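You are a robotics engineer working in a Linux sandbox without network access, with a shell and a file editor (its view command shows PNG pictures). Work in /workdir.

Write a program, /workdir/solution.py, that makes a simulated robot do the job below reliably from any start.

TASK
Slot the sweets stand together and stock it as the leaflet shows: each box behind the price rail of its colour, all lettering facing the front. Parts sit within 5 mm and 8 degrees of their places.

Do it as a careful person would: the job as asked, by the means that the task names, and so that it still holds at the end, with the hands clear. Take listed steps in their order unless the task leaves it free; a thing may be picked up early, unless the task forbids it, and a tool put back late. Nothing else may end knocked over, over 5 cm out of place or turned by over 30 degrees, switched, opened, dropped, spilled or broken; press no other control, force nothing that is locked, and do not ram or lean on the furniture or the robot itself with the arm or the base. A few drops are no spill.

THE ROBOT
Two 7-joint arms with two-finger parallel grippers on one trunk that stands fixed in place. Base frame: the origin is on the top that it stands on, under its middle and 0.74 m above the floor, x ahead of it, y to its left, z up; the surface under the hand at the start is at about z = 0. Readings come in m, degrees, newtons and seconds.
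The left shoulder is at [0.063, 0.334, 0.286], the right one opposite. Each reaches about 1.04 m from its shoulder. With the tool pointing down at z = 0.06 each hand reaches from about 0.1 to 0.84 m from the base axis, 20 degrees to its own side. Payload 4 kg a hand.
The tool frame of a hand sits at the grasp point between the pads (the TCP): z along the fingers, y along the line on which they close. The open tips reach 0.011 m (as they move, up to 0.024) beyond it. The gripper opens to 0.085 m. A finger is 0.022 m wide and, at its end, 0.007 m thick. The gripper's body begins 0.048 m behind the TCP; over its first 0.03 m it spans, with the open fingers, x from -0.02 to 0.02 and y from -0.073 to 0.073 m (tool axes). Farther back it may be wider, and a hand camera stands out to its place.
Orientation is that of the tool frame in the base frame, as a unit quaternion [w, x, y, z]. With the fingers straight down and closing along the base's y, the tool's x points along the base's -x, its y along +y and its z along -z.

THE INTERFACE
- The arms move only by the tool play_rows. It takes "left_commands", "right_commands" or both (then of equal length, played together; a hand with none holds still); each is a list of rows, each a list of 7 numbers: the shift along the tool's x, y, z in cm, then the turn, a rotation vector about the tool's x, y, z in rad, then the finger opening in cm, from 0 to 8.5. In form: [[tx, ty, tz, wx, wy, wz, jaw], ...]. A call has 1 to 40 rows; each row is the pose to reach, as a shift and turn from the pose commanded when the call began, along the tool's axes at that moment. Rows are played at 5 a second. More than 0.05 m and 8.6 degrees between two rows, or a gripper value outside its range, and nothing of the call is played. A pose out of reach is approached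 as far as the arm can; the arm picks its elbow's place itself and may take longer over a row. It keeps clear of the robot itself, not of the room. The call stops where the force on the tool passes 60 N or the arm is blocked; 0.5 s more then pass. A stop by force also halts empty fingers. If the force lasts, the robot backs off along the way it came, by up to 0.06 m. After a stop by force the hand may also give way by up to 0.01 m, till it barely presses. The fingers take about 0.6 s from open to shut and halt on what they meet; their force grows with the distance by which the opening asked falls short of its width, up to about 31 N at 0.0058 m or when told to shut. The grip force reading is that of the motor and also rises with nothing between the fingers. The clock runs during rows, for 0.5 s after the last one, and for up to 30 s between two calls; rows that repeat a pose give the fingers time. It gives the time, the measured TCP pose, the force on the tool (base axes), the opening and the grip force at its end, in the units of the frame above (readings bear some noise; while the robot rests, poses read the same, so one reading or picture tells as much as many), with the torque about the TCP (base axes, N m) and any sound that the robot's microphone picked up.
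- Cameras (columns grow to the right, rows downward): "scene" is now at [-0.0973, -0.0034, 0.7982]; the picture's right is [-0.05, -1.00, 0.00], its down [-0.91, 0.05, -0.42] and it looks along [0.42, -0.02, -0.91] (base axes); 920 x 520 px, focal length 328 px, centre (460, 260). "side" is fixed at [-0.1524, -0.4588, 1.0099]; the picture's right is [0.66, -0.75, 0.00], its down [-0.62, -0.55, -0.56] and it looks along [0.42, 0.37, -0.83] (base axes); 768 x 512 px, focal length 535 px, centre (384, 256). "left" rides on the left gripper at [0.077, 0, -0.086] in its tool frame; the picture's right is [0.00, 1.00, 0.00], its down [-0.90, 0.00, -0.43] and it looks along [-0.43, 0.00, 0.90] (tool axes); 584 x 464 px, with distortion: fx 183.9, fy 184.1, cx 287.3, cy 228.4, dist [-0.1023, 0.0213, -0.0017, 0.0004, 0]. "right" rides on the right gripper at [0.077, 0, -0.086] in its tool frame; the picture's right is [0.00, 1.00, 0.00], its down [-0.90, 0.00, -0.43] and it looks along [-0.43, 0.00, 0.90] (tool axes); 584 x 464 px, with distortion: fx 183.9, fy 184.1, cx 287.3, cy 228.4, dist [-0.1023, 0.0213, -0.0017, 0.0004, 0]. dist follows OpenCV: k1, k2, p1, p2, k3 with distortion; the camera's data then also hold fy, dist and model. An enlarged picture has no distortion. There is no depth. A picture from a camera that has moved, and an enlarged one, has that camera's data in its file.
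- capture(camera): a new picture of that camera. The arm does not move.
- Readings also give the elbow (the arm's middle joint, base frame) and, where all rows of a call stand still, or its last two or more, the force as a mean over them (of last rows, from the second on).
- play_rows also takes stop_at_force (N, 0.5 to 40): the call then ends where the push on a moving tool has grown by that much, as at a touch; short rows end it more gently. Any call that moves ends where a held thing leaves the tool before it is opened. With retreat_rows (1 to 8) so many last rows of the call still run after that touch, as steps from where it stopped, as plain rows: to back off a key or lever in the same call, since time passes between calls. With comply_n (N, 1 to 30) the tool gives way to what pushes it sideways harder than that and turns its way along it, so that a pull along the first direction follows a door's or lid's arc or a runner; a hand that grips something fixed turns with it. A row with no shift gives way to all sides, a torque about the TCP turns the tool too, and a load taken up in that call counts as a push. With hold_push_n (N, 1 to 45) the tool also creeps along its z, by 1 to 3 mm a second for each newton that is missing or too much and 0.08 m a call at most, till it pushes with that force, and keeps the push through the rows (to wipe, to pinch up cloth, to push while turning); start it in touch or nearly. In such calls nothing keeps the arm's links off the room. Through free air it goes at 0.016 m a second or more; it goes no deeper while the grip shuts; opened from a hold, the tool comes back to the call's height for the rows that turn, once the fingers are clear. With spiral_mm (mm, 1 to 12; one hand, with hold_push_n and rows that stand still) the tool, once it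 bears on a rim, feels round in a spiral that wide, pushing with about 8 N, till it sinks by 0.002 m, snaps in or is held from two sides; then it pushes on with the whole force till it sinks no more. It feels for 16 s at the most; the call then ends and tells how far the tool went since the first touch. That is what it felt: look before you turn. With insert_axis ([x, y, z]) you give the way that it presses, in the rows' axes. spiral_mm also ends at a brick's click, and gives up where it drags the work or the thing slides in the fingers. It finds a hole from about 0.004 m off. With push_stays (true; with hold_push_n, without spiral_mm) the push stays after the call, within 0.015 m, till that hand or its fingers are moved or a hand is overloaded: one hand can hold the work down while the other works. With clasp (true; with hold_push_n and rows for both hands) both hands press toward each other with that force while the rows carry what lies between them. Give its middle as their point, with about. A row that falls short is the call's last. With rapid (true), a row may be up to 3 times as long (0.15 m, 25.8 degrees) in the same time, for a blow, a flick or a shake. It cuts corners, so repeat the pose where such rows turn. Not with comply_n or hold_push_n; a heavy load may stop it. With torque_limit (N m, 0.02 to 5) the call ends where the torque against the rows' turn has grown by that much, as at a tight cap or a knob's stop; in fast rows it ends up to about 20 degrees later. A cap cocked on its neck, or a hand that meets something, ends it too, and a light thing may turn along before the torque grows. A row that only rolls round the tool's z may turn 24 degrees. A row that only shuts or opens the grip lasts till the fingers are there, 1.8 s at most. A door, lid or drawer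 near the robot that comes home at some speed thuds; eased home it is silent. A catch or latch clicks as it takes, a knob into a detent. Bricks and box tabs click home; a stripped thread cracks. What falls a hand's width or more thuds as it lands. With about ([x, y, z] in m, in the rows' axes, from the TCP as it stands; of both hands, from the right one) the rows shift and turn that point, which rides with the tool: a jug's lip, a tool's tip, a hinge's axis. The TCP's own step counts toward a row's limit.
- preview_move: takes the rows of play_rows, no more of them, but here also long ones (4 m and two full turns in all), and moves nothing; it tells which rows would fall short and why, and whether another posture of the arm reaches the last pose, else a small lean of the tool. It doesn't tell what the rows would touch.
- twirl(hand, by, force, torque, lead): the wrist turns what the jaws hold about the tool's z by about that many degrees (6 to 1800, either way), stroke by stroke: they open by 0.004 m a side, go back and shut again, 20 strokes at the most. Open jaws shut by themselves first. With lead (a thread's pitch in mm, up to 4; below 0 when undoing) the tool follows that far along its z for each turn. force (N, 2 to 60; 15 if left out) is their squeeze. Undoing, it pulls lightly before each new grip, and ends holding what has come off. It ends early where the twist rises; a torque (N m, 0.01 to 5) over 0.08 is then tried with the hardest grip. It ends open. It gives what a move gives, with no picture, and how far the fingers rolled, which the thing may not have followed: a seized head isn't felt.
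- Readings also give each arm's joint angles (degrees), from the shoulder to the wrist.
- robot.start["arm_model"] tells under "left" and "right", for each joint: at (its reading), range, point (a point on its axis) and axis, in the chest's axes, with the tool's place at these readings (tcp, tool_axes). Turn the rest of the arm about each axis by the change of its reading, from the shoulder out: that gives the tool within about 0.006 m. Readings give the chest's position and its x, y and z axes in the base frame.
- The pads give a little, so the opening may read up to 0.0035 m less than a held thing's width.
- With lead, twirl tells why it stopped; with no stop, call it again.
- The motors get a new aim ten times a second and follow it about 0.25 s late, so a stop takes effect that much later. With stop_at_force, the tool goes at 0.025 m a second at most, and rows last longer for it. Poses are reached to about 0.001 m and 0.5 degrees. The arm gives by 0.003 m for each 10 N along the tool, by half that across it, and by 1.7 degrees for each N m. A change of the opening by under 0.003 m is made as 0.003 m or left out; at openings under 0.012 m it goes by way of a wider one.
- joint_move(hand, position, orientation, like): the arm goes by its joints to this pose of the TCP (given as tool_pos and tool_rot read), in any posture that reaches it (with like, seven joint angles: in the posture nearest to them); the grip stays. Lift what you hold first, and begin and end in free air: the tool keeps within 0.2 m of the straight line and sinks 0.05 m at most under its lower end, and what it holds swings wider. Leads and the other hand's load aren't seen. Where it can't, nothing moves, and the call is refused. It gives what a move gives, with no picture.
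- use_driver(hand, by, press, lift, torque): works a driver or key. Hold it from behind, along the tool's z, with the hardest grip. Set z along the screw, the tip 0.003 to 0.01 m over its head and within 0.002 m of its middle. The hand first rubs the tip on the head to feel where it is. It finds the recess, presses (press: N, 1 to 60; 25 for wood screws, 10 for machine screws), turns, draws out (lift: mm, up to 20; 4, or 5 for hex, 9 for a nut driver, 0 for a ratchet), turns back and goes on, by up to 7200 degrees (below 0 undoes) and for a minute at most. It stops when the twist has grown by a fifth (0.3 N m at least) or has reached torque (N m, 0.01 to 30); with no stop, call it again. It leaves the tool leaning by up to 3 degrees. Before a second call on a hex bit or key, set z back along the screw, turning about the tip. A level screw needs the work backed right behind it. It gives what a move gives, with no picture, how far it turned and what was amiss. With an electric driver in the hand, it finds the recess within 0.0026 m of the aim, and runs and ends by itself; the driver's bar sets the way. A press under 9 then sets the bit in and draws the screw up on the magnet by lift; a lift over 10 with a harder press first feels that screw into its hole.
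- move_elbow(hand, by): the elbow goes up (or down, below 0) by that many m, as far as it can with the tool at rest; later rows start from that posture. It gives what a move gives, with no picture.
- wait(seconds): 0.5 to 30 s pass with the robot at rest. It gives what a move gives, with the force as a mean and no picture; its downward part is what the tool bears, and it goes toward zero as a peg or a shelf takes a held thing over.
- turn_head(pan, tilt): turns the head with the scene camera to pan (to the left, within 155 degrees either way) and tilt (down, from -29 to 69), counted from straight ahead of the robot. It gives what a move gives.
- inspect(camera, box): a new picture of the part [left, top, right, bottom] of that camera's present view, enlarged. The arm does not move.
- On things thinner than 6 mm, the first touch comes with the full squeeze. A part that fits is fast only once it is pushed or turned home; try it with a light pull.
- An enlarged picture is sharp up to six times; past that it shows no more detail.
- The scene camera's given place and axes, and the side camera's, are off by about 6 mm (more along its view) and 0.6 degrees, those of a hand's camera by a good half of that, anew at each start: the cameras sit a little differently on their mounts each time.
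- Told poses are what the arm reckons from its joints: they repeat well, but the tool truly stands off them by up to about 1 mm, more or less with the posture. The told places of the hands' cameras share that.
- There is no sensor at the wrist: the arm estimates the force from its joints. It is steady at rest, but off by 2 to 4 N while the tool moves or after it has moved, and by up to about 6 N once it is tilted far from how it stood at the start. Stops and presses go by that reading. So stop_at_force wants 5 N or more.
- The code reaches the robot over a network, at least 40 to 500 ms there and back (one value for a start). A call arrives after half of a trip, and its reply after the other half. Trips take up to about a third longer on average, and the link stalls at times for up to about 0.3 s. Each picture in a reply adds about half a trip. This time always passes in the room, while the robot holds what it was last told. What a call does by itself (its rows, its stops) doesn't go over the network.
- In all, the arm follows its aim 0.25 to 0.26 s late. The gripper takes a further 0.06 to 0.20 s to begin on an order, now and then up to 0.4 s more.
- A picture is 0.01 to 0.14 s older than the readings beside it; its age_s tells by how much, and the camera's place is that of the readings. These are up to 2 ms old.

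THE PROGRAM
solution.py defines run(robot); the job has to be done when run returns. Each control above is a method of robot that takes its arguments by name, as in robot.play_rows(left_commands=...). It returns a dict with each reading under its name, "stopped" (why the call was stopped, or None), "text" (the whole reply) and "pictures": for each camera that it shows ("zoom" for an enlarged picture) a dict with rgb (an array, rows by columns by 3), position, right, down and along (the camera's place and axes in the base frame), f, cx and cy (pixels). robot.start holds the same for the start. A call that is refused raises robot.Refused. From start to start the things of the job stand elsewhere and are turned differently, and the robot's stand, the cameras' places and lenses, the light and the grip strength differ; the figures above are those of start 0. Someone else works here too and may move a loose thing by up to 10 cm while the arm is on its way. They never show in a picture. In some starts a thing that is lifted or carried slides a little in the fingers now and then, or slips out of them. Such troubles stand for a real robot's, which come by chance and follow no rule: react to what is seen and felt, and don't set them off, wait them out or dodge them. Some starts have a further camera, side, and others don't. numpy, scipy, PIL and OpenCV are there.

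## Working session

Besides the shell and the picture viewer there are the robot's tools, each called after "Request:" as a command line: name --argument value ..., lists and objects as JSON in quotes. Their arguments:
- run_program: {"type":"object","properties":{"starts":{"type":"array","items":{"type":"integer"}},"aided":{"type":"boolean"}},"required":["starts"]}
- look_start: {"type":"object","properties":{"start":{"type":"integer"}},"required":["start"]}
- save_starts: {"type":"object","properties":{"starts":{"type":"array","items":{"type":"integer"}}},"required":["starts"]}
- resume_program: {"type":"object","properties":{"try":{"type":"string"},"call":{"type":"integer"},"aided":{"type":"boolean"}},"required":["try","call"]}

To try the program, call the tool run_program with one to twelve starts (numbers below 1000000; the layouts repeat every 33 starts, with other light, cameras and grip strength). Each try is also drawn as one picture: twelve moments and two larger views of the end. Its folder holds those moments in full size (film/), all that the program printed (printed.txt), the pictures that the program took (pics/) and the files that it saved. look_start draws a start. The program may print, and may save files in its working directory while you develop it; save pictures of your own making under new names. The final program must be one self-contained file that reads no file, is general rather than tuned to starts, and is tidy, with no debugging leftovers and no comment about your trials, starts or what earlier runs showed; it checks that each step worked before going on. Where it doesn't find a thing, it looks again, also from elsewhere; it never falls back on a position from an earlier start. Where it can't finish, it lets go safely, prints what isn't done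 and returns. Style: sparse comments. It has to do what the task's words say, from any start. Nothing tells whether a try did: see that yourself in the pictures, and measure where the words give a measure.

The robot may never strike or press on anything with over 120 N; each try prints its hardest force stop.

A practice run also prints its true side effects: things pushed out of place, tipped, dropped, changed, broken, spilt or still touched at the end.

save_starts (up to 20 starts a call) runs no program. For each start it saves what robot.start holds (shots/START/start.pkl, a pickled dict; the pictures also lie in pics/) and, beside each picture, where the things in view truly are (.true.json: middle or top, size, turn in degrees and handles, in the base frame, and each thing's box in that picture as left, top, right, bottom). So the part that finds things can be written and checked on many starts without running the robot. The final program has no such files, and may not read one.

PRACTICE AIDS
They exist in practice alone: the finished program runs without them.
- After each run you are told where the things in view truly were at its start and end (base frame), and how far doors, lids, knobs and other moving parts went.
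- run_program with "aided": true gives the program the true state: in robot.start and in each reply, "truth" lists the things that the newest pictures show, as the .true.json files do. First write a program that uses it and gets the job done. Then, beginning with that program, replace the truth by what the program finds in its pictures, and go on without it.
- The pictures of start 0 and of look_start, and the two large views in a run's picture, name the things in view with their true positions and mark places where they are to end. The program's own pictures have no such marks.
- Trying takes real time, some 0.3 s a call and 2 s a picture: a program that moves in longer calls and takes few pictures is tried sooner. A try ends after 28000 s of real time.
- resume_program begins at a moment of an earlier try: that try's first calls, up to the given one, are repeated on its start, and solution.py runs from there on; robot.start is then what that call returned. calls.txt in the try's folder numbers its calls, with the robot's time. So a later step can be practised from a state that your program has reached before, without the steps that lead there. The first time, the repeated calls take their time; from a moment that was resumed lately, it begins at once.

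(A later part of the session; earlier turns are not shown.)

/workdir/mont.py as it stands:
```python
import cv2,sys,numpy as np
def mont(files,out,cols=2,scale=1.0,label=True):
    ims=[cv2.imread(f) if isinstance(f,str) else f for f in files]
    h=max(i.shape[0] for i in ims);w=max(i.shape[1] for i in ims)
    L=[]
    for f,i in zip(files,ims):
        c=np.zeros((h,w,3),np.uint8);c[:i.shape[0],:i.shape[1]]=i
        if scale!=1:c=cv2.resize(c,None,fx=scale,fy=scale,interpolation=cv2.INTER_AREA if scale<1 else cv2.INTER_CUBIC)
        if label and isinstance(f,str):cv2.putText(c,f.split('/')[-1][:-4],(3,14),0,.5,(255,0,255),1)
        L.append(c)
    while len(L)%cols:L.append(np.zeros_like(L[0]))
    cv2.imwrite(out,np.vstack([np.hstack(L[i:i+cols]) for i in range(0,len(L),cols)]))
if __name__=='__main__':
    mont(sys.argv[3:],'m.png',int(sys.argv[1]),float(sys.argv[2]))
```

```bash
cd /workdir && grep -v "found\|keep .* stock" runs/008_start2/log.txt | cut -c1-260 | head -120
```

```text
[0 0s 0s] route left 0 1 0 [  0. -25.   0.  70.   0. 105.  90.] joints
[1 4s 7s] route right 0 1 0 [  0. -25.   0.  70.   0. 105. -90.] joints
[5 9s 24s] keep 1 base [array([  0.9 , 182.77])]
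[5 9s 24s] route left 0 2 0 [63. 34.  0. 73. 19. 68. 75.] joints
[8 16s 38s] keep 2 calibration [  0.97 169.33]
[8 16s 38s] route left 0 1 0 [53. 26.  0. 89. -0. 57.  1.] rows 15
[10 21s 50s] keep 3 calibration [  0.89 152.96]
[10 21s 50s] route left 0 1 0 [ 43.  35.   0.  73. -19.  68. -74.] joints
[12 27s 63s] keep 4 calibration [  0.81 146.11]
[12 27s 63s] calibration left [ 0.47  0.54  2.68  0.31  0.17 -0.18] [ 416.12 -138.76    0.1     0.05    0.02    0.07] [array([-0.06,  0.12,  0.03,  0.03,  0.03,  0.02]), array([ 0.17, -0.05,  0.15,  0.06,  0.03, -0.01]), array([-0.11, -0.07, -0.08,  0.06, -0.0
[12 27s 63s] route left 0 1 0 [  55.  -22.    0.  108.    3.   85. -110.] rows 12
[14 32s 74s] route left 0 1 0 [  0. -25.   0.  70.   0. 105. -90.] joints
[15 36s 81s] route right 0 1 0 [ 44.  12. -20. 117.  27.  57. -80.] joints
[17 39s 90s] keep 5 calibration [  0.94 152.86]
[17 39s 90s] route right 0 1 0 [ 28.   1.   0. 123.  -0.  47.   2.] joints
[19 45s 102s] keep 6 calibration [  0.78 135.59]
[19 45s 102s] route right 0 1 0 [ -5.  12.   0. 117. -22.  56.  76.] rows 6
[21 49s 109s] keep 7 calibration [  0.71 130.37]
[21 49s 109s] calibration right [ 1.09  0.9  -3.94  0.4  -0.01  0.06] [ 416.61 -141.01   -0.06   -0.01    0.02    0.08] [array([ 0.09,  0.01,  0.19, -0.05, -0.  ,  0.01]), array([-0.1 ,  0.01, -0.1 , -0.02,  0.03, -0.01]), array([ 0.01, -0.02, -0.14,  0.04,  0
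[21 49s 109s] route right 0 1 0 [-59. -25.   0. 111.  -4.  87.  86.] rows 11
[23 53s 119s] route right 0 1 0 [  0. -25.   0.  70.   0. 105.  90.] joints
[26 57s 130s] scene (np.float64(0.9296811968380903), np.float64(189.2830916762352)) [-6.84  6.57  1.14 -0.09 -0.33 -0.28]
[26 57s 130s] scene (np.float64(0.9296829989125077), np.float64(189.2834585785866)) [-6.69  6.43  1.57 -0.11 -0.33 -0.36]
[26 57s 147s] lacking []
[26 57s 147s] plan left side right cost 4.8 at [ 436. -455.    5.    0.    0.  -69.] G [23.  0. 99.] [ 0.26  0.   -0.97] [-1.   0.  -0.3] 24 0 25
[27 76s 178s] route right 0 1 0 [-12.  19.   0. 115.  20.  39. 108.] joints
[29 81s 188s]   track tan side [  0.98 172.5 ] [-0.13  0.94  0.77  0.07  0.07  0.07]
[29 81s 188s]   track tan side [  0.85 120.05] [-0.16  0.54  1.33 -0.25  0.15 -0.11]
[29 81s 188s] keep 12 pick None
[32 86s 197s]   at grasp [ 0.24  0.14  0.24  0.25 -0.16 -0.25] [2.3 3.  0.1]
[33 88s 200s]   gripped 8.0 [ 2.4  3.1 -0.1] [ 0.16  0.14 -0.05  0.25 -0.16 -0.25]
[35 92s 213s] route right 160 1 0 [ 44.  24.   0. 106.  16.  40. 125.] joints
[38 96s 229s]   witness left [ 0.89  0.58 80.65]
[38 96s 229s]   sight whole [ 0.86  0.88  0.29  0.03  0.02 -0.01] play [ 0.42 -0.44 -0.84  0.22 -0.19  0.2 ] supports [] error [-1.14 -1.26 59.74 -0.13 -0.29 -0.25]
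[38 96s 229s] keep 13 sight [  0.78  89.75   0.85 119.03]
[38 96s 229s] keep 14 sight [  0.73 146.33   0.58  82.52]
[41 100s 240s]   sight whole [ 0.03  0.04 -0.1   0.    0.05 -0.01] play [ 0.3   0.51  0.09 -0.05 -0.09  0.07] supports [] error [-0.9   0.09 16.44 -0.04  0.09  0.16]
[41 100s 240s] keep 15 sight [  0.91 104.39   0.77 103.66]
[42 102s 243s]     align [-0.47  0.17 -0.2  -0.06 -0.02  0.09] [0.48 0.34]
[43 105s 252s]   stop: play_rows stopped in row 12 (right hand): the force on the tool changed by as much as was asked; the commanded pose now lies on the row's line, as far along as 
[43 105s 252s]   pushed [ 0.22 -0.03  2.45 -0.06 -0.14  0.09] [ 1.  -0.2  1.5] [-0.01  0.12 -0.08  0.04 -0.14 -0.11]
[44 107s 257s]   stop: play_rows stopped in row 4 (right hand): the force on the tool changed by as much as was asked; the commanded pose now lies on the row's line, as far along as t
[44 107s 257s]   pushed [ 0.55  0.15  2.3  -0.16 -0.27 -0.03] [0.8 0.  2.1] [-0.16  0.42 -0.24  0.17 -0.27 -0.01]
[48 110s 267s]   witness left [  0.53   0.61 162.98]
[48 110s 267s]   sight whole [ 0.14 -0.38  0.19  0.06  0.04  0.03] play [ 0.13  0.14 -0.87 -0.22  0.    0.11] supports [] error [ 0.13  0.14 -0.87 -0.22  0.    0.11]
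[48 110s 267s] keep 16 sight [  0.92 163.51   0.91 137.99]
[48 110s 267s] keep 17 sight [  0.68 123.24   0.65  52.21]
[48 110s 267s] PLACED left side [ 0.13  0.14 -0.87 -0.22  0.    0.11]
[48 110s 267s] plan right side right cost 6.8 at [ 395. -470.    6.    0.    0.  -69.] G [ 28.   0. 101.] [ 0.26  0.   -0.97] [-1.   0.  -0.3] 24 0 25
[50 115s 274s] route right 50 1 0 [-17.  15.   0. 120.  20.  37. 112.] joints
[52 119s 281s]   track tan side [  0.97 174.44] [-0.12  0.02 -0.27  0.21 -0.16  0.12]
[52 119s 281s]   track yellow header [ 0.82 34.6 ] [-0.5  -0.91 -0.01 -0.    0.47 -0.15]
[52 119s 281s] keep 18 pick None
[55 124s 290s]   at grasp [ 0.29 -0.18  0.7   0.21 -0.1  -0.03] [-0.5  0.9 -0.3]
[56 125s 295s]   gripped 8.0 [-1.   0.8  1.2] [ 0.24 -0.05  0.3   0.22 -0.1   0.06]
[57 127s 302s] route right 0 1 0 [ -0.  15. -20. 122.  19.  31. 146.] rows 11
[60 130s 316s]   witness scene [  0.54   0.76 260.76]
[60 130s 316s]   sight whole [-0.2   0.55  2.49  0.13 -0.08 -0.01] play [-0.1  -0.27 -2.35  0.15 -0.48 -0.17] supports [] error [-0.21 -0.27 60.2   0.01 -0.26  0.09]
[60 130s 316s] keep 19 sight [  0.77  95.31   0.73 206.78]
[60 130s 316s] keep 20 sight [  0.8   95.88   0.75 257.51]
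[63 135s 325s]   sight whole [ 0.25  0.17 -0.04  0.15  0.07  0.03] play [ 0.08  0.36  0.17 -0.14 -0.11  0.07] supports [] error [-0.87  0.7  16.56  0.01  0.02 -0.04]
[63 135s 325s] keep 21 sight [  0.9  113.11   0.69 153.52]
[64 137s 329s]     align [-0.75  0.56  0.26 -0.05  0.03  0.02] [0.75 0.59]
[65 138s 331s]     align [ 0.55 -0.55 -0.33 -0.05  0.03  0.02] [0.55 0.58]
[66 139s 334s]     align [ 0.45 -0.55 -0.23 -0.05  0.03  0.02] [0.45 0.58]
[67 140s 338s]     align [-0.65  0.54  0.76 -0.04  0.03 -0.1 ] [0.65 0.71]
[69 144s 351s]   stop: play_rows stopped in row 12 (right hand): the force on the tool changed by as much as was asked; the commanded pose now lies on the row's line, as far along as 
[69 144s 351s]   pushed [ 0.44 -0.25  2.72 -0.04 -0.09 -0.1 ] [-0.6  1.2  0.9] [-0.04 -0.17  0.    0.13 -0.05  0.1 ]
[70 146s 359s]   stop: play_rows stopped in row 4 (right hand): the force on the tool changed by as much as was asked; the commanded pose now lies on the row's line, as far along as t
[70 146s 359s]   pushed [ 0.54 -0.16  2.3  -0.14 -0.31 -0.22] [ 0.4  4.  -1.4] [ 0.26  0.03 -0.03  0.26 -0.28  0.2 ]
[74 149s 372s]   witness left [  0.51   0.57 272.45]
[74 149s 373s]   sight whole [-0.19  0.04 -0.38 -0.05 -0.04 -0.03] play [ 0.29 -0.42  1.75 -3.36 -0.06  0.06] supports [] error [ 0.29 -0.42  1.75 -3.36 -0.06  0.06]
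[74 149s 373s] keep 22 sight [  0.77  97.4    0.75 225.09]
[74 149s 373s] keep 23 sight [  0.79 134.02   0.74 222.32]
[74 149s 373s] PLACED right side [ 0.29 -0.42  1.75 -3.36 -0.06  0.06]
[74 149s 373s] plan lowest shelf right cost 2.9 at [329. 183.  11.  -1.  -2. -12.] G [ 0.  0. 22.] [ 0.  0. -1.] [0. 1. 0.] 70 0 25
[76 156s 383s] route right 160 1 0 [64. 48.  0. 74.  3. 58. 13.] rows 17
[78 160s 394s]   track white shelf [  1.  123.8] [ 1.39 -2.64  0.25  0.52  2.52  0.1 ]
[78 160s 394s]   track white shelf [ 1.  48.4] [ 1.93 -0.29 -0.29  0.57 -2.    0.46]
[78 160s 394s]   track white shelf [ 1.  81.6] [-0.74  0.84  3.13  0.45 -0.01  0.16]
[78 160s 394s] keep 24 pick None
[81 165s 405s]   at grasp [-0.23 -0.57  0.57 -0.12 -0.03 -0.05] [-1.8  2.   0.6]
[82 167s 410s]   gripped 56.0 [-1.3  1.5  2.5] [ 0.1  -0.43  0.07 -0.19  0.06 -0.05]
[83 169s 418s] route right 0 1 100 [ 35.  19.  -0. 123.   1.  38.  54.] rows 10
[86 174s 436s]   sight whole [-0.12 -1.05 -2.06 -0.03  0.12 -0.16] play [-0.18  0.18 -0.11 -0.1   0.04  0.1 ] supports [array([ 0.54,  0.01,  0.03, -0.01,  0.02,  0.05]), array([-0.16, -0.18, -0.  ,  0.08, -0.  , -0.08])] error [-18.41   1.21  60.99   0.25   0
[86 174s 437s] keep 25 sight [  1.    85.4    0.79 115.47]
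[89 178s 448s]   sight whole [ 0.23 -0.49 -0.14 -0.07  0.03  0.12] play [ 0.08  0.32 -0.23 -0.04  0.19  0.07] supports [array([ 0.13,  0.16,  0.01, -0.09,  0.  , -0.07]), array([0., 0., 0., 0., 0., 0.])] error [-0.69  0.54 17.11  0.5   0.01 -0.02]
[89 178s 448s] keep 26 sight [ 1.   85.4   0.71 63.79]
[90 180s 451s]     align [ 0.04  0.47 -0.38 -0.07 -0.06 -0.18] [0.38 0.55]
[91 181s 455s]     align [-0.22  0.37 -0.38 -0.07  0.11 -0.18] [0.56 0.45]
[92 182s 458s]     align [-0.22 -0.73 -0.09 -0.07  0.1   0.47] [1.12 0.96]
[93 183s 462s]     align [-0.19  0.44 -0.48 -0.15  0.03 -0.18] [0.53 0.52]
[95 188s 477s]   stop: play_rows stopped in row 13 (right hand): the force on the tool changed by as much as was asked; the commanded pose now lies on the row's line, as far along as 
[95 188s 477s]   pushed [ 0.11 -0.09  1.81  0.33  0.03 -0.02] [-1.3  1.3  1.5] [ 0.26 -0.34 -0.06  0.08  0.22  0.06]
[96 190s 485s]   stop: play_rows stopped in row 4 (right hand): the force on the tool changed by as much as was asked; the commanded pose now lies on the row's line, as far along as t
[96 190s 485s]   pushed [ 0.04  0.    1.41  0.58 -0.05  0.15] [0.1 1.  0.3] [ 0.27 -0.44  0.08 -0.    0.47 -0.1 ]
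[99 193s 495s]   sight whole [-0.12  0.12  0.    0.02  0.03  0.07] play [-0.15 -0.16  0.79  0.6  -0.08  0.08] supports [array([ 0.42,  0.06,  0.01,  0.08,  0.  , -0.31]), array([0., 0., 0., 0., 0., 0.])] error [-0.37 -0.35  0.77  0.59 -0.04  0.2 ]
[99 193s 495s] keep 27 sight [  0.98 162.     0.66 134.61]
[99 193s 495s] PLACED lowest shelf [-0.37 -0.35  0.77  0.59 -0.04  0.2 ]
[99 193s 495s] plan middle shelf right cost 1.7 at [127. 171.   2.  -1.  -1. 106.] G [ 0.  0. 22.] [ 0.  0. -1.] [0. 1. 0.] 70 0 25
[100 195s 500s] route right 0 1 50 [ 83.  40.   0.  92.   2.  47. 111.] joints
[103 201s 514s]   track white shelf [  1.  121.6] [ 1.49 -1.16  0.51  0.17  0.64 -0.05]
[103 201s 514s] keep 28 pick None
[106 206s 524s]   at grasp [ 0.38 -0.25 -0.17 -0.04  0.04 -0.31] [0.  3.1 1.6]
[107 208s 529s]   gripped 56.0 [-0.5  1.8  2.9] [-0.42 -0.38 -0.15 -0.15  0.03  0.14]
[108 210s 535s] route right 0 1 50 [ 30.  21.  -0. 112.   1.  48.  59.] joints
[111 215s 556s]   sight whole [ 0.25  0.21 -0.26  0.    0.03 -0.  ] play [-1.53  0.37 -0.64 -0.05 -0.1  -0.21] supports [array([ 0.2 ,  0.27,  0.02,  0.15,  0.01, -0.02]), array([-0.09, -0.07, -0.  ,  0.06, -0.  , -0.03])] error [-17.92  -1.35  60.67   0.04  -
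[111 215s 556s] keep 29 sight [  0.93  68.61   0.81 121.28]
[114 218s 568s]   sight whole [-0.16 -0.32  0.09  0.02  0.03 -0.03] play [-0.08 -0.08  0.09 -0.   -0.01 -0.03] supports [array([ 0.38,  0.35,  0.04, -0.07,  0.01, -0.09]), array([0., 0., 0., 0., 0., 0.])] error [-0.5  -0.16 17.26  0.   -0.    0.49]
[114 218s 568s] keep 30 sight [  1.    75.19   0.89 143.  ]
[115 220s 572s]     align [-0.52 -0.08 -0.53 -0.11  0.03 -0.1 ] [0.72 0.13]
[116 222s 581s]   stop: play_rows stopped in row 5 (right hand): the force on the tool changed by as much as was asked; the commanded pose now lies on the row's line, as far along as t
[116 222s 581s]   pushed [-0.25  0.49 15.16  0.62  0.11  0.22] [-0.9  1.9  0.4] [ 0.37 -0.21  0.14  0.11  0.62 -0.22]
[117 222s 584s]   sight whole [ 0.01  0.15 -0.08 -0.03 -0.04  0.02] play [ 0.47  0.24 -0.32 -0.01  0.28  0.06] supports [array([ 0.08, -0.21,  0.03, -0.74, -0.01,  0.1 ]), array([0., 0., 0., 0., 0., 0.])] error [ 0.04  0.24 15.56  0.5   0.02  0.14]
[117 222s 584s] keep 31 sight [  1.    75.4    0.91 148.27]
[119 224s 591s]   sight whole [-0.02 -0.72 -0.04  0.09  0.01  0.02] play [-0.43  0.03  0.73  0.01 -0.05 -0.01] supports [array([-0.01,  0.37,  0.01,  0.98,  0.  , -0.03]), array([0., 0., 0., 0., 0., 0.])] error [ 0.33  1.03 18.77  0.31  0.12  0.19]
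[119 224s 591s] keep 32 sight [  1.    75.15   0.9  147.11]
[120 226s 597s]     align [-0.13  0.21  0.67  0.22  0.02 -0.01] [0.15 0.22]
[121 229s 608s]   stop: play_rows stopped in row 9 (right hand): the force on the tool changed by as much as was asked; the commanded pose now lies on the row's line, as far along as t
[121 229s 608s]   pushed [-0.15  0.22  9.26  0.63  0.1   0.31] [-0.3  1.4 -0.4] [ 0.03 -0.12  0.02  0.11  0.63 -0.31]
```

```bash
cd /workdir && grep -v "found\|keep \|stop: play" runs/008_start2/log.txt | cut -c1-300 | sed -n '88,140p'; ls runs/008_start2/k0[2-4]*
```

```text
[126 234s 633s]     align [ 0.15  0.43 -0.63  0.28  0.14 -0.07] [0.29 0.46]
[127 236s 636s]     align [ 0.15  0.44 -0.01 -0.21  0.14  0.09] [0.33 0.49]
[128 237s 638s]     align [ 0.05  0.24 -0.01 -0.21  0.14 -0.07] [0.18 0.27]
[129 238s 644s]   pushed [-0.07 -0.09 15.06  0.52  0.23  0.25] [-2.5  3.  -1.6] [ 0.5   0.28 -0.05  0.3   0.54 -0.28]
[130 238s 647s]   sight whole [-0.13  0.06  0.02  0.01  0.   -0.01] play [-0.   -0.34  0.27  0.   -0.08 -0.09] supports [array([ 0.05, -0.18,  0.02, -0.4 , -0.  ,  0.04]), array([0., 0., 0., 0., 0., 0.])] error [-0.29 -0.37 14.77  0.39  0.19  0.37]
[132 240s 655s]   sight whole [ 0.07 -0.44 -0.27  0.02 -0.01  0.02] play [-0.17  0.23  0.57  0.02  0.03  0.08] supports [array([-0.01,  0.19,  0.01,  0.42,  0.  , -0.03]), array([0., 0., 0., 0., 0., 0.])] error [-0.62 -0.76 18.49  0.06 -0.09 -0.05]
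[133 242s 659s]     align [ 0.18  0.62  0.91 -0.05 -0.08  0.18] [0.52 0.71]
[134 243s 664s]     align [-0.05 -0.35  0.2   0.03  0.   -0.07] [0.18 0.38]
[135 245s 672s]   pushed [-0.46  0.05 15.4   0.03  0.    0.02] [-0.8  0.6  0.6] [ 0.64 -0.33 -0.04 -0.03  0.02 -0.16]
[136 245s 674s]   sight whole [ 0.09  0.25  0.53 -0.01  0.01  0.01] play [-0.08  0.1  -0.36 -0.02  0.19  0.02] supports [array([ 0.06, -0.04,  0.02, -0.15,  0.  , -0.04]), array([0., 0., 0., 0., 0., 0.])] error [-0.48 -0.27 15.21  0.37 -0.06  0.08]
[138 247s 681s]   sight whole [-0.08 -0.25 -0.42  0.01 -0.03 -0.02] play [-0.35 -0.18  0.09  0.02  0.   -0.03] supports [array([-0.12,  0.05,  0.01,  0.19, -0.01,  0.05]), array([0., 0., 0., 0., 0., 0.])] error [-0.14 -0.49 18.96  0.26 -0.11 -0.05]
[139 249s 686s]     align [-0.25  0.68 -0.43  0.13 -0.08  0.02] [0.29 0.69]
[140 250s 689s]     align [-0.25  0.58 -0.43  0.13 -0.08  0.02] [0.29 0.59]
[141 251s 693s]     align [ 0.23 -0.85  0.27  0.05  0.    0.18] [0.58 0.94]
[142 252s 698s]     align [ 0.15  0.18 -0.03  0.13 -0.08  0.1 ] [0.35 0.23]
[143 254s 706s]   pushed [ 0.15  0.64 15.67  0.3  -0.08  0.18] [-1.7  0.8  0.9] [ 0.91 -0.14  0.07 -0.14  0.39 -0.35]
[144 254s 708s]   sight whole [ 0.01  0.29  0.08 -0.04 -0.01 -0.04] play [ 0.25 -0.07  0.09  0.    0.07 -0.  ] supports [array([ 0.18, -0.23,  0.02, -0.56,  0.  ,  0.02]), array([0., 0., 0., 0., 0., 0.])] error [-0.03  0.27 15.47  0.39 -0.    0.21]
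[146 256s 716s]   sight whole [ 0.16  0.01 -0.17  0.04 -0.02  0.04] play [ 0.15 -0.22  0.24 -0.03 -0.21  0.01] supports [array([-0.08,  0.07,  0.01,  0.24, -0.  , -0.05]), array([0., 0., 0., 0., 0., 0.])] error [-0.26  0.24 18.9  -0.08  0.03 -0.08]
[147 258s 721s]     align [-0.03  0.34  0.5  -0.11 -0.03  0.28] [0.56 0.48]
[148 259s 725s]     align [-0.47  0.38 -0.7  -0.03  0.05 -0.05] [0.56 0.4 ]
[149 260s 731s]   pushed [-0.27  0.81 15.09  0.3   0.05  0.03] [0.4 1.7 0. ] [ 1.06 -0.29 -0.12  0.03  0.27 -0.26]
[150 260s 734s]   sight whole [-0.02  0.31  0.1  -0.03  0.03 -0.04] play [-0.2   0.26 -0.03 -0.03  0.21  0.06] supports [array([-0.05, -0.23,  0.01, -0.21, -0.  ,  0.01]), array([0., 0., 0., 0., 0., 0.])] error [-0.03  0.28 15.    0.65  0.08  0.07]
[152 262s 742s]   sight whole [-0.25 -0.5   0.34  0.07  0.03  0.07] play [ 0.17  0.06 -0.31 -0.04 -0.04 -0.03] supports [array([ 0.21,  0.33,  0.02,  0.47,  0.01, -0.01]), array([0., 0., 0., 0., 0., 0.])] error [-0.11  0.21 19.07 -0.03  0.14 -0.07]
[153 264s 747s]     align [0.09 0.36 0.57 0.09 0.14 0.01] [0.12 0.36]
[154 266s 758s]   pushed [-0.17  0.72 12.26  0.42  0.31  0.17] [-0.2  1.9  0. ] [ 0.62 -0.06 -0.08  0.3   0.41 -0.19]
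[155 266s 761s]   sight whole [ 0.01  0.51 -0.1  -0.05 -0.01 -0.08] play [-0.16  0.05 -0.61 -0.    0.82 -0.03] supports [array([-0.12, -0.29, -0.  , -0.31, -0.01, -0.01]), array([0., 0., 0., 0., 0., 0.])] error [ 0.01  0.08 12.95  1.36  0.17  0.23]
[157 268s 769s]   sight whole [ 0.14 -0.12 -0.04  0.03  0.03  0.08] play [-0.04 -0.09  1.25 -0.03  0.97  0.04] supports [array([-0.19,  0.09, -0.01,  0.36,  0.  , -0.13]), array([0., 0., 0., 0., 0., 0.])] error [-0.18 -0.01 18.84  1.79  0.12  0.05]
[157 268s 769s] Traceback (most recent call last):
  File "solution.py", line 1573, in run
    try: _run(_Rec(robot))
         ~~~~^^^^^^^^^^^^^
  File "solution.py", line 1533, in run
    job.place(seat, job.fetch(seat))
    ~~~~~~~~~^^^^^^^^^^^^^^^^^^^^^^^
  File "solution.py", line 1504, in place
    self.insert(arm, seat, plan.lean)
    ~~~~~~~~~~~^^^^^^^^^^^^^^^^^^^^^^
  File "solution.py", line 1497, in insert
    raise Setback(f'the {seat.name} does not go in')
<run_path>.Setback: the middle shelf does not go in

[157 268s 769s] end
runs/008_start2/k020_060_sight.jpg
runs/008_start2/k021_063_sight.jpg
runs/008_start2/k022_074_sight.jpg
runs/008_start2/k023_074_sight.jpg
runs/008_start2/k024_078_pick.jpg
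runs/008_start2/k025_086_sight.jpg
runs/008_start2/k026_089_sight.jpg
runs/008_start2/k027_099_sight.jpg
runs/008_start2/k028_103_pick.jpg
runs/008_start2/k029_111_sight.jpg
runs/008_start2/k030_114_sight.jpg
runs/008_start2/k031_117_sight.jpg
runs/008_start2/k032_119_sight.jpg
runs/008_start2/k033_123_sight.jpg
runs/008_start2/k034_125_sight.jpg
runs/008_start2/k035_130_sight.jpg
runs/008_start2/k036_132_sight.jpg
runs/008_start2/k037_136_sight.jpg
runs/008_start2/k038_138_sight.jpg
runs/008_start2/k039_144_sight.jpg
runs/008_start2/k040_146_sight.jpg
runs/008_start2/k041_150_sight.jpg
runs/008_start2/k042_152_sight.jpg
runs/008_start2/k043_155_sight.jpg
runs/008_start2/k044_157_sight.jpg
```

```bash
cd /workdir && d=runs/008_start2; python3 mont.py 3 0.75 $d/k022* $d/k023* $d/k025* $d/k027* $d/k029* $d/k031*
```

```text
(no output)
```

View /workdir/m.png

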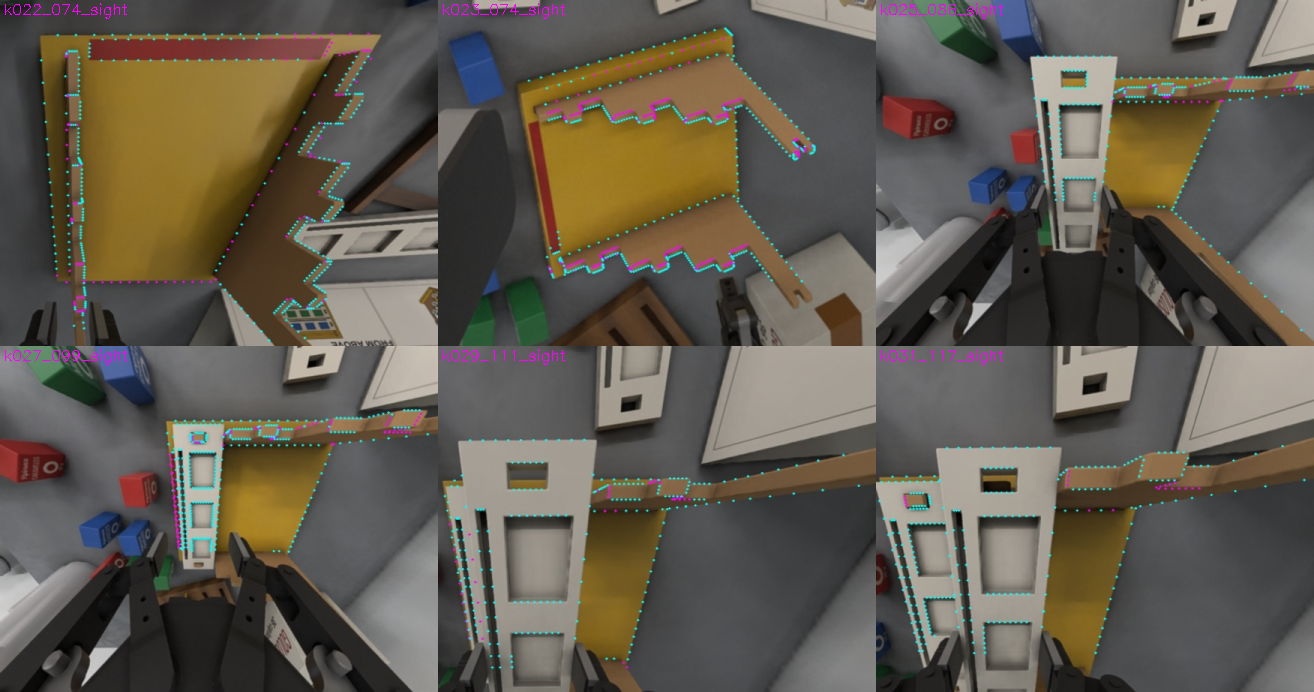

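```bash
cd /workdir && cat > lg.sh <<'E'
#!/bin/bash
# lg.sh run pattern
grep -E "$2" runs/$1/log.txt | sed -E 's/array\(//g; s/\]\)/]/g; s/np.float64//g; s/ +/ /g; s/\[ /[/g; s/ [0-9]+s\]/]/' | cut -c1-${3:-200}
E
chmod +x lg.sh; for s in 10 16 12; do echo == $s; ./lg.sh 008_start$s "PLACED|pushed|gripped" 110; done
```

```text
== 10
[32 72s] gripped 8.1 [0.5 0.4 0.6] [-0.51 -0.05 0.26 -0.07 0.07 -0.1 ]
[46 88s] pushed [-0.27 0.08 2.22 -0.06 -0.1 -0.15] [0.7 1.6 1.2] [0.02 -0.4 -0.03 0.01 -0.16 -0.07]
[47 90s] pushed [-0.17 0.38 2.22 -0.06 -0.1 -0.15] [-1.5 -0.2 9. ] [-1.52 -0.11 -5.54 0.01 -0.16 -0.07]
[51 93s] PLACED left side [0.05 0.8 0.59 -0.34 -0.07 0.16]
[59 104s] gripped 8.1 [2.6 0.8 2.6] [0.04 -0.16 0.24 -0.21 0.05 0.03]
[73 121s] pushed [-0.13 0.23 2.04 -0.06 0.1 0.04] [0.3 0.4 2.3] [-0.19 0.32 0.15 0.07 0.23 -0.28]
[74 122s] pushed [1. 0.52 1.77 -0.16 -0.25 -0.09] [0.1 -1.4 9.9] [-2.07 0.77 -4.98 0.2 -0.12 -0.18]
[78 126s] PLACED right side [0.49 0.56 2.11 4.06 0.09 -0.13]
[86 140s] gripped 55.9 [0.2 2.9 2.1] [0.01 0.34 0.21 0.09 -0.12 0.07]
[95 152s] pushed [-0.02 1.03 -0.38 0.38 0.2 -0.11] [0.1 1.7 2.1] [0.87 0.05 0.04 0.2 0.38 0.11]
[98 155s] PLACED lowest shelf [-0.39 0.89 -0.21 0.43 0.11 -0.09]
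[107 167s] gripped 55.9 [-1. 1.9 0.8] [0.32 0.11 0.08 0. -0.1 0.08]
[117 179s] pushed [0.15 1.01 14.08 0.1 0.13 -0.07] [-0.4 1.4 2.2] [1.04 0.19 0.05 0.13 0.1 0.07]
[126 186s] pushed [-0.11 -0.63 15.95 -0.29 -0.37 0.1 ] [0.8 1.5 2.1] [0.07 0.19 0.1 -0.13 -0.34 -0.18]
[135 193s] pushed [0.24 0.17 16.16 -0.3 -0.3 -0.07] [0.3 2.4 0.5] [0.47 0.26 0.07 -0.22 -0.36 -0.16]
[140 197s] pushed [0.39 0.06 15.92 -0.19 0.15 -0.07] [-0.3 2. 2.6] [0.22 0.45 0.04 0.14 -0.19 0.07]
[145 200s] pushed [0.21 1.14 15.1 0.21 0.14 0.1 ] [-0.4 2.1 2.1] [1.14 0.26 -0.02 0.14 0.22 -0.1 ]
[150 204s] pushed [0.13 0.12 14.62 -0.16 0.15 0.07] [-1.3 3.1 1.5] [0.26 0.19 0.11 0.15 -0.16 -0.07]
[156 211s] pushed [-0.09 0.26 1.05 -0.31 0.06 0.1 ] [-0.1 1.5 2.3] [0.74 -0.08 0.01 0.12 -0.35 -0.18]
[159 213s] PLACED middle shelf [-0.23 1.88 0.58 0.37 0.01 0.04]
[166 224s] gripped 55.9 [-0.5 -0.2 3.2] [0.63 0.6 -0.36 -0.15 0.13 0.02]
[176 235s] pushed [0.66 0.61 16.57 -0.15 -0.09 0.03] [0.9 0. 1.1] [1.16 0.85 0.06 0.01 -0.29 0.17]
[184 241s] pushed [-0.06 0.28 16.96 -0.17 0.15 0.22] [1.5 0.1 0.1] [0.99 0.53 0.08 0.28 -0.41 -0.34]
[189 245s] pushed [0.26 0.9 15.88 -0.03 0.22 0.06] [0.1 2. 0.8] [1. 0.34 0.05 0.22 -0.03 -0.06]
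[195 250s] pushed [0.49 -0.16 16.64 -0.26 0.07 0.04] [-0.3 0.1 1.2] [0.57 0.84 0.12 0.09 -0.29 -0.07]
[202 255s] pushed [-0.55 -0.55 16.62 -0.21 0.21 -0.13] [-0.3 2.1 2. ] [-0.13 0.24 -0.05 0.28 -0.24 0.09]
[207 259s] pushed [0.46 0.07 16.41 0.3 0.11 0.04] [0.5 2.5 2.4] [0.06 0.5 0.07 0.11 0.3 -0.03]
[212 263s] pushed [1. 0.81 16.12 0.17 0.2 -0.08] [-0.6 1.3 1.2] [0.88 1.08 0.05 0.2 0.17 0.09]
== 16
[32 84s] gripped 8.0 [-1.4 -0.5 0.2] [-0.11 0.06 0.07 0.06 0.03 0.12]
[46 102s] pushed [0.9 0.53 12.14 -0.02 -0.44 0.02] [-1.5 -1.5 1.1] [0.44 0.11 -0.16 0.06 -0.29 -0.09]
[56 111s] pushed [2.87 -0.34 5.94 0.13 0.27 0.03] [-1.4 -1.5 1. ] [-3.88 -0.77 0.95 -0.08 0.19 0.07]
[57 113s] pushed [3.88 0.16 4.7 0.13 0.16 0.03] [-1.6 -3.1 12. ] [-4.61 -0.26 1.3 -0.08 0.07 0.07]
[67 122s] pushed [0.85 0.4 1.37 -0.13 -0.19 0. ] [-1.5 0.4 0.8] [-4.19 -0.21 1.31 0.24 -0.02 0.23]
[71 125s] PLACED left side [0.38 0.42 1.16 0.09 0.14 0.09]
[79 138s] gripped 8.0 [-2.2 0.7 0.1] [-0.03 0.08 0.05 -0.06 -0.03 0.21]
[93 155s] pushed [0.69 0.25 11.42 0. -0.24 -0.23] [-1.2 -1.8 -0.8] [0.06 -0.11 -0.14 -0.03 -0.11 0.13]
[99 161s] pushed [0.49 -0.53 1.59 -0.07 -0.23 0.02] [-3. 0.1 1.6] [-0.1 -0.4 -0.02 0.06 -0.23 -0.04]
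[100 163s] pushed [0.52 -0.42 1.59 -0.3 -0.24 -0.01] [-5.5 -2.1 10.2] [-1.4 0.14 -4.95 0.29 -0.24 -0.07]
[104 166s] PLACED right side [0.49 -0.01 1.1 -0.06 -0.07 0.07]
[113 183s] gripped 56.0 [0.4 -0.5 -0.6] [-0.06 -0.23 -0.06 0.13 -0.25 0.11]
[123 198s] pushed [-0.41 0.08 0.95 -0.02 -0.02 0.09] [0.8 -0.7 0.8] [-0.08 0.42 -0.04 0.02 0.02 -0.09]
[126 201s] PLACED lowest shelf [0.37 -0.47 0.42 -0.19 -0.05 0.11]
[135 216s] gripped 56.0 [0.8 -0.7 0.8] [-0.02 0.3 0.14 0.12 0.04 0.09]
[146 231s] pushed [0.1 -0.21 0.59 0.2 0.12 0.17] [0.5 -0.4 -0.4] [-0.3 -0.15 0.19 0.13 0.23 0.04]
[149 234s] PLACED middle shelf [0.28 0.06 0.79 -0.14 0.16 0.25]
[157 248s] gripped 56.0 [2.4 -1.8 0. ] [-0.3 0.02 0.14 -0. 0.25 -0.1 ]
[167 265s] pushed [-0.04 -0.37 0.71 -0.02 -0.01 -0.08] [-0.3 0.4 1.3] [-0.35 -0.03 0.06 0.01 -0.02 0.08]
[170 268s] PLACED top shelf [0.18 -0.19 0.9 -0.07 0.02 -0.11]
[179 280s] gripped 4.7 [0.2 -2.2 0.5] [0.36 -0.16 0.14 0.03 0.09 -0.05]
[189 295s] pushed [-0.06 0.18 0.8 0.14 0.04 -0.08] [0.6 0.3 1.1] [0.02 -0.02 -0.12 0.04 0.15 0.08]
[193 298s] PLACED header [0.55 -0.45 1.02 -0.07 -0.79 0.07]
[202 311s] gripped 4.0 [1.1 -1.1 0.7] [0.23 0.18 -0.65 0.07 0.08 -0.03]
[212 325s] pushed [-0.16 0.29 0.69 0.33 -4.16 0.02] [-0.5 -1.2 1. ] [0.08 -0.26 -0.02 -0.16 0.33 -0.01]
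[216 327s] PLACED blue rail [-0.06 -0.39 -0.57 0.01 -3.49 0.03]
[225 342s] gripped 4.0 [-0.7 0.3 1. ] [0.52 -0.48 0.38 -0.05 -0.17 -0.03]
[235 355s] pushed [0.36 -0.23 1.84 -0.11 0.03 -0.06] [-0.4 -1.9 2. ] [-0.17 0.38 -0.07 0.03 -0.11 0.06]
[236 356s] pushed [0.71 -0.58 1.74 -0.19 -0.05 -0.06] [-2.7 -0.9 12.7] [-0.47 0.67 -5.32 -0.05 -0.19 0.06]
[240 359s] PLACED green rail [0.25 -0.25 -0.52 -0.08 0.46 -0.04]
[247 369s] gripped 4.0 [0.2 -1.5 1.5] [0.08 0.04 -0.25 0.06 0.11 -0.09]
[256 381s] pushed [-0.09 -0.1 1.22 -0.02 -0.11 0.06] [1.5 -2.1 0.2] [-0.09 -0.16 -0.02 -0.11 -0.02 -0.06]
[260 384s] PLACED red rail [0.26 0.21 -0.69 -0.21 -0.35 -0.09]
== 12
[32 75s] gripped 7.9 [1.1 -1.1 2.7] [0.16 -0.38 0.06 -0.16 -0.08 0.08]
[46 92s] pushed [0.29 -0.43 10.34 -0.07 -0.24 0. ] [-0.7 0.4 0.1] [0.19 0.01 -0.11 -0.07 -0.35 -0.06]
[47 94s] pushed [-0.1 -0.57 1.02 -0.17 0.23 -0.13] [-1.5 -2.1 9.9] [-1.32 -0.01 -4.2 0.05 0.12 0.04]
[51 97s] PLACED left side [0.18 -0.16 -0.33 -0.05 0.05 -0.03]
[59 109s] gripped 7.9 [0.5 -0.1 2.1] [-0.17 0.23 -0.3 0.1 0.09 -0.09]
[72 124s] pushed [0.48 0.03 3.17 -0.02 -0.02 -0.13] [-0.8 0.2 0.7] [-0.11 -0.65 0.08 -0.06 0.13 0.06]
[73 126s] pushed [0.1 0.12 2.4 -0.23 -0.38 -0.27] [-0.2 0.1 -0.3] [0.88 -0.25 -0.1 0.18 -0.23 0.14]
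[77 129s] PLACED right side [0.09 -0.07 0.03 -0.27 0.01 -0.08]
[85 143s] gripped 56.0 [0.1 -0.2 2.5] [-0.12 -0.07 0.14 -0.04 0.28 0.17]
[96 158s] pushed [0.01 -0.6 1.45 -0.53 0.3 0.04] [0.4 -0.1 1.7] [-0.24 -0.09 -0.02 0.33 -0.42 0.15]
[99 160s] PLACED lowest shelf [-0.24 0.32 0.79 -0.05 0.2 0.09]
[107 171s] gripped 56.0 [0.4 -0.2 1.3] [-0.17 0.44 -0.3 0.03 -0.22 -0.12]
[118 193s] pushed [-0.55 -0.57 4.68 -0.17 0.11 0.02] [-1.3 -0.3 -0.5] [0.55 0.78 -0.04 -0.12 0.1 0.23]
[119 195s] pushed [-0.25 0.9 1.84 -0.01 -0.05 0.18] [-1.8 -0.5 1.6] [-0.85 0.57 0.03 0.04 -0.06 0.07]
[122 197s] PLACED middle shelf [-0.22 0.26 1.3 -0.21 0.1 -0.13]
[131 210s] gripped 56.0 [2. 0.1 2.2] [-0.13 -0.13 0.33 0.24 -0.05 0.07]
[145 236s] pushed [-0.59 -0.46 2.66 -0.2 -0.03 0.28] [-0.2 0. 3.1] [-0.3 -0.42 -0.08 0.05 -0.27 -0.32]
[146 238s] pushed [-0.63 0.01 2.46 -0.28 0.05 0.28] [0.1 -0.3 2.8] [0.21 -0.42 -0.13 0.13 -0.35 -0.31]
[149 240s] PLACED top shelf [-0.62 0.41 1.83 0.08 0.02 0.15]
[158 255s] gripped 5.2 [0.4 -1.1 2.3] [-0.51 0.55 0.33 0.04 -0.26 -0.02]
[172 271s] pushed [-0.91 1.18 13.33 0.2 0.19 0.17] [-0.5 0.5 1.5] [-0.44 0.83 0.09 -0.16 -0.33 -0.2 ]
[178 276s] pushed [-0.16 0.52 16.47 -0.02 0.13 0.25] [-0.1 -0.3 0.5] [-0.62 -0. 0.11 -0.18 0.02 -0.22]
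[184 283s] pushed [0.34 0.44 1.74 0.11 -0.16 0.03] [1.3 -0.6 0.7] [-0.32 -0.17 0.02 0.15 -0.11 -0.06]
[185 284s] pushed [0.63 0.27 1.64 0.04 -0.25 0.11] [-0.7 -0.4 8.8] [-1.23 -0.27 -5.04 0.22 -0.03 -0.15]
[189 287s] PLACED header [0.75 0.16 1. 0. -0.9 0.07]
[198 301s] gripped 4.0 [0.6 0.5 1.2] [0.05 0.19 0.14 -0.11 -0.06 0. ]
[212 318s] pushed [-0.42 -0.24 0.13 -0.09 -4.13 -0.11] [2.2 1.2 1.4] [0.19 0.64 -0.21 0.15 0.08 -0.06]
[216 321s] PLACED blue rail [0.52 0.43 -0.4 0.76 -1.27 0.42]
[224 332s] gripped 4.0 [1.1 0.2 1.3] [0.23 0.05 0.08 0.04 0.14 -0.16]
[238 348s] pushed [0.47 0.16 7.82 0.17 -0.28 -0.06] [1.3 0.8 0.5] [0.34 -0.36 -0.17 0.28 -0.28 -0.31]
[248 357s] pushed [-0.83 -0.04 -0.98 -0.5 0.01 0.13] [0.2 0.4 1.6] [0.64 0.47 -0.15 -0.13 0.47 -0.2 ]
[252 359s] PLACED green rail [0.49 0.16 -1.3 -0.01 0.24 -0.13]
[260 371s] gripped 4.0 [1.2 0.2 0.5] [0.29 0.48 0.42 -0.03 -0.2 0.16]
[274 387s] pushed [-0.89 0. -0.51 0.04 0.1 -0.25] [0.8 -0.1 1.3] [-0.27 0.44 -0.01 -0.16 -0.28 0.04]
[278 390s] PLACED red rail [0.03 0.6 -0.78 -0.23 0.01 -0.31]
[287 408s] gripped 39.6 [1. -0.7 0.4] [0.56 -0. -0.08 -0.14 -0.17 0.29]
[296 419s] pushed [-0.67 -0.68 -1.38 -0.12 0.05 -0. ] [1.5 -1.1 3.6] [-0.64 0.56 -1.95 -0.12 -0.05 0. ]
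[299 421s] PLACED left blue box [0.01 -0.56 -0.3 0.33 -0.02 -0.17]
```

```bash
cd /workdir && ./lg.sh 008_start16 "." 170 | sed -n '/plan left blue/,/Trace/p'; ./lg.sh 008_start12 "." 170 | sed -n '/plan left blue/,/Trace/p' | grep -v "keep\|stop"; ./lg.sh 008_start16 "found.*box"; python3 mont.py 3 0.75 $(ls runs/008_start16/k*pick* | tail -2) $(ls runs/008_start12/k*pick* | tail -2) $(ls runs/008_start12/k*sight* | tail -3 | sed -n '1p;3p')
```

```text
[260 384s] plan left blue box right cost 6.9 at [157. 163. -0. 0. -0. -3.] G [-6. 0. 56.] [0.26 0. -0.97] [-1. 0. -0.3] 54 0 25
[260 384s] route left 0 1 0 [0. -25. 0. 70. 0. 105. -90.] joints
[262 391s] route right 0 2 0 [89. 38. 0. 93. 19. 51. 76.] joints
[265 396s] track blue box [0.02 1.18] [-5.69 6.75 -0.01 0.01 0. 0.98]
[265 396s] track red box [0.31 6.8 ] [1.48 0.89 0.04 0.06 0.01 0.56]
[265 396s] track green box [0.87 36.73] [-5.38 0.65 -1.28 0.21 -0.09 0.18]
[265 396s] track green box [0.68 39. ] [-1.49 -1.02 -1.34 0.04 0.15 4.49]
[265 396s] track blue box [0.79 20.83] [3.78 -1.75 -0.03 -0.03 -0. -1.55]
[265 396s] keep 69 pick None
[265 396s] Traceback (most recent call last):
[278 390s] plan left blue box left cost 5.3 at [212. -160. -0. 0. 0. -3.] G [0. 0. 56.] [0. 0. -1.] [1. 0. 0.] 54 0 25
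[278 390s] route right 0 1 0 [0. -25. 0. 70. 0. 105. -90.] joints
[280 398s] route left 0 2 0 [73. 39. 0. 88. -0. 53. -69.] joints
[283 403s] track blue box [0.54 31.35] [-1.24 -3.98 -0.56 0.01 0.05 0.95]
[283 403s] track red box [0.37 22.76] [-1.36 2.85 -0.59 -0.02 0.01 0.76]
[283 403s] track red box [1. 21.] [-4.4 1.09 -0.18 -0. -0.04 0.34]
[283 403s] track green box [0.42 12.5 ] [-2.76 4.01 0.05 -0.04 0.04 0.76]
[283 403s] track green box [0.81 35.2 ] [-3.25 3.65 -1.14 -0.11 -0.07 3.93]
[283 403s] track green box [0.23 4.13] [-3.08 -1.71 0.01 0. 0. 6.43]
[283 403s] track blue box [1. 34.] [1.54 -2.51 -0.58 0.01 -0.05 2.2 ]
[286 407s] at grasp [0.55 -0.1 0.22 -0.14 -0.17 0.29] [1. -0.4 0.1]
[287 408s] gripped 39.6 [1. -0.7 0.4] [0.56 -0. -0.08 -0.14 -0.17 0.29]
[289 410s] route left 50 1 0 [44. 41. -0. 61. -0. 79. -43.] rows 9
[291 413s] sight whole [-1.52 -2.27 0.59 0.04 -0.19 0.44] play [0.22 0. 0.24 -0.01 -0.05 0.01] supports [[0., 0., 0., 0., 0., 0.]] error [2.79 2.22 58.76 0.07 0.15 -0.52]
[294 416s] sight whole [-0.69 0.23 0.19 0.01 0.09 0.1 ] play [0. 0. 0. 0. 0. 0.] supports [[-0.15, 0.01, 0.02, -0.02, -0.05, -0.2 ]] error [0.03 0.13 8.43 0.09 0.12 0.08]
[295 417s] align [0.22 0.04 -0.18 -0.01 0.05 0.11] [0.26 0.07]
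[296 419s] pushed [-0.67 -0.68 -1.38 -0.12 0.05 -0. ] [1.5 -1.1 3.6] [-0.64 0.56 -1.95 -0.12 -0.05 0. ]
[299 421s] sight whole [1.01 -0.01 -0.03 0.02 -0.25 -0.22] play [-0. -0.65 -0.28 0.31 -0.01 -0.14] supports [[-0.01, -0.18, 0.04, -0.02, 0.01, 0.02]] error [0.01 -0.56 -0
[299 421s] PLACED left blue box [0.01 -0.56 -0.3 0.33 -0.02 -0.17]
[299 421s] plan middle blue box left cost 7.0 at [270. -166. -1. -0. -0. -4.] G [0. 0. 56.] [0. 0. -1.] [1. 0. 0.] 47 0 25
[300 424s] route left 0 1 0 [67. 41. 0. 83. 0. 56. -63.] rows 8
[302 426s] track blue box [0.43 25. ] [0.13 0.11 -0.33 0.02 -0.01 0.11]
[302 426s] track red box [0.39 17.95] [-0.97 3.27 -0.13 0.07 -0.09 0.87]
[302 426s] track green box [0.63 33.19] [0.48 -0.07 -1.07 0.07 0.06 -1.66]
[302 426s] Traceback (most recent call last):
[25 53s] found red box [256.1 206.4 -0.5 -0. -0. 0.6] 36
[25 53s] found red box [166. 19. 0.1 -0. -0. 14.6] 33
[25 53s] found red box [233.4 344.5 -0.8 -0. 0. 94.2] 24
[25 53s] found green box [253.4 43.7 -0.2 0. -0. 21. ] 30
[25 53s] found green box [196.9 90.7 -0.3 0. 0. -178.3] 20
[25 53s] found green box [183. 237.6 -0.6 0. -0.1 -175.5] 15
[25 53s] found blue box [254.9 275.9 -0.4 -0. -0. 7.8] 34
[25 53s] found blue box [255. 130.1 -0.3 -0. -0. 21.6] 31
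[25 53s] found blue box [157.3 162.6 -0.3 0. -0. -2.8] 15
```

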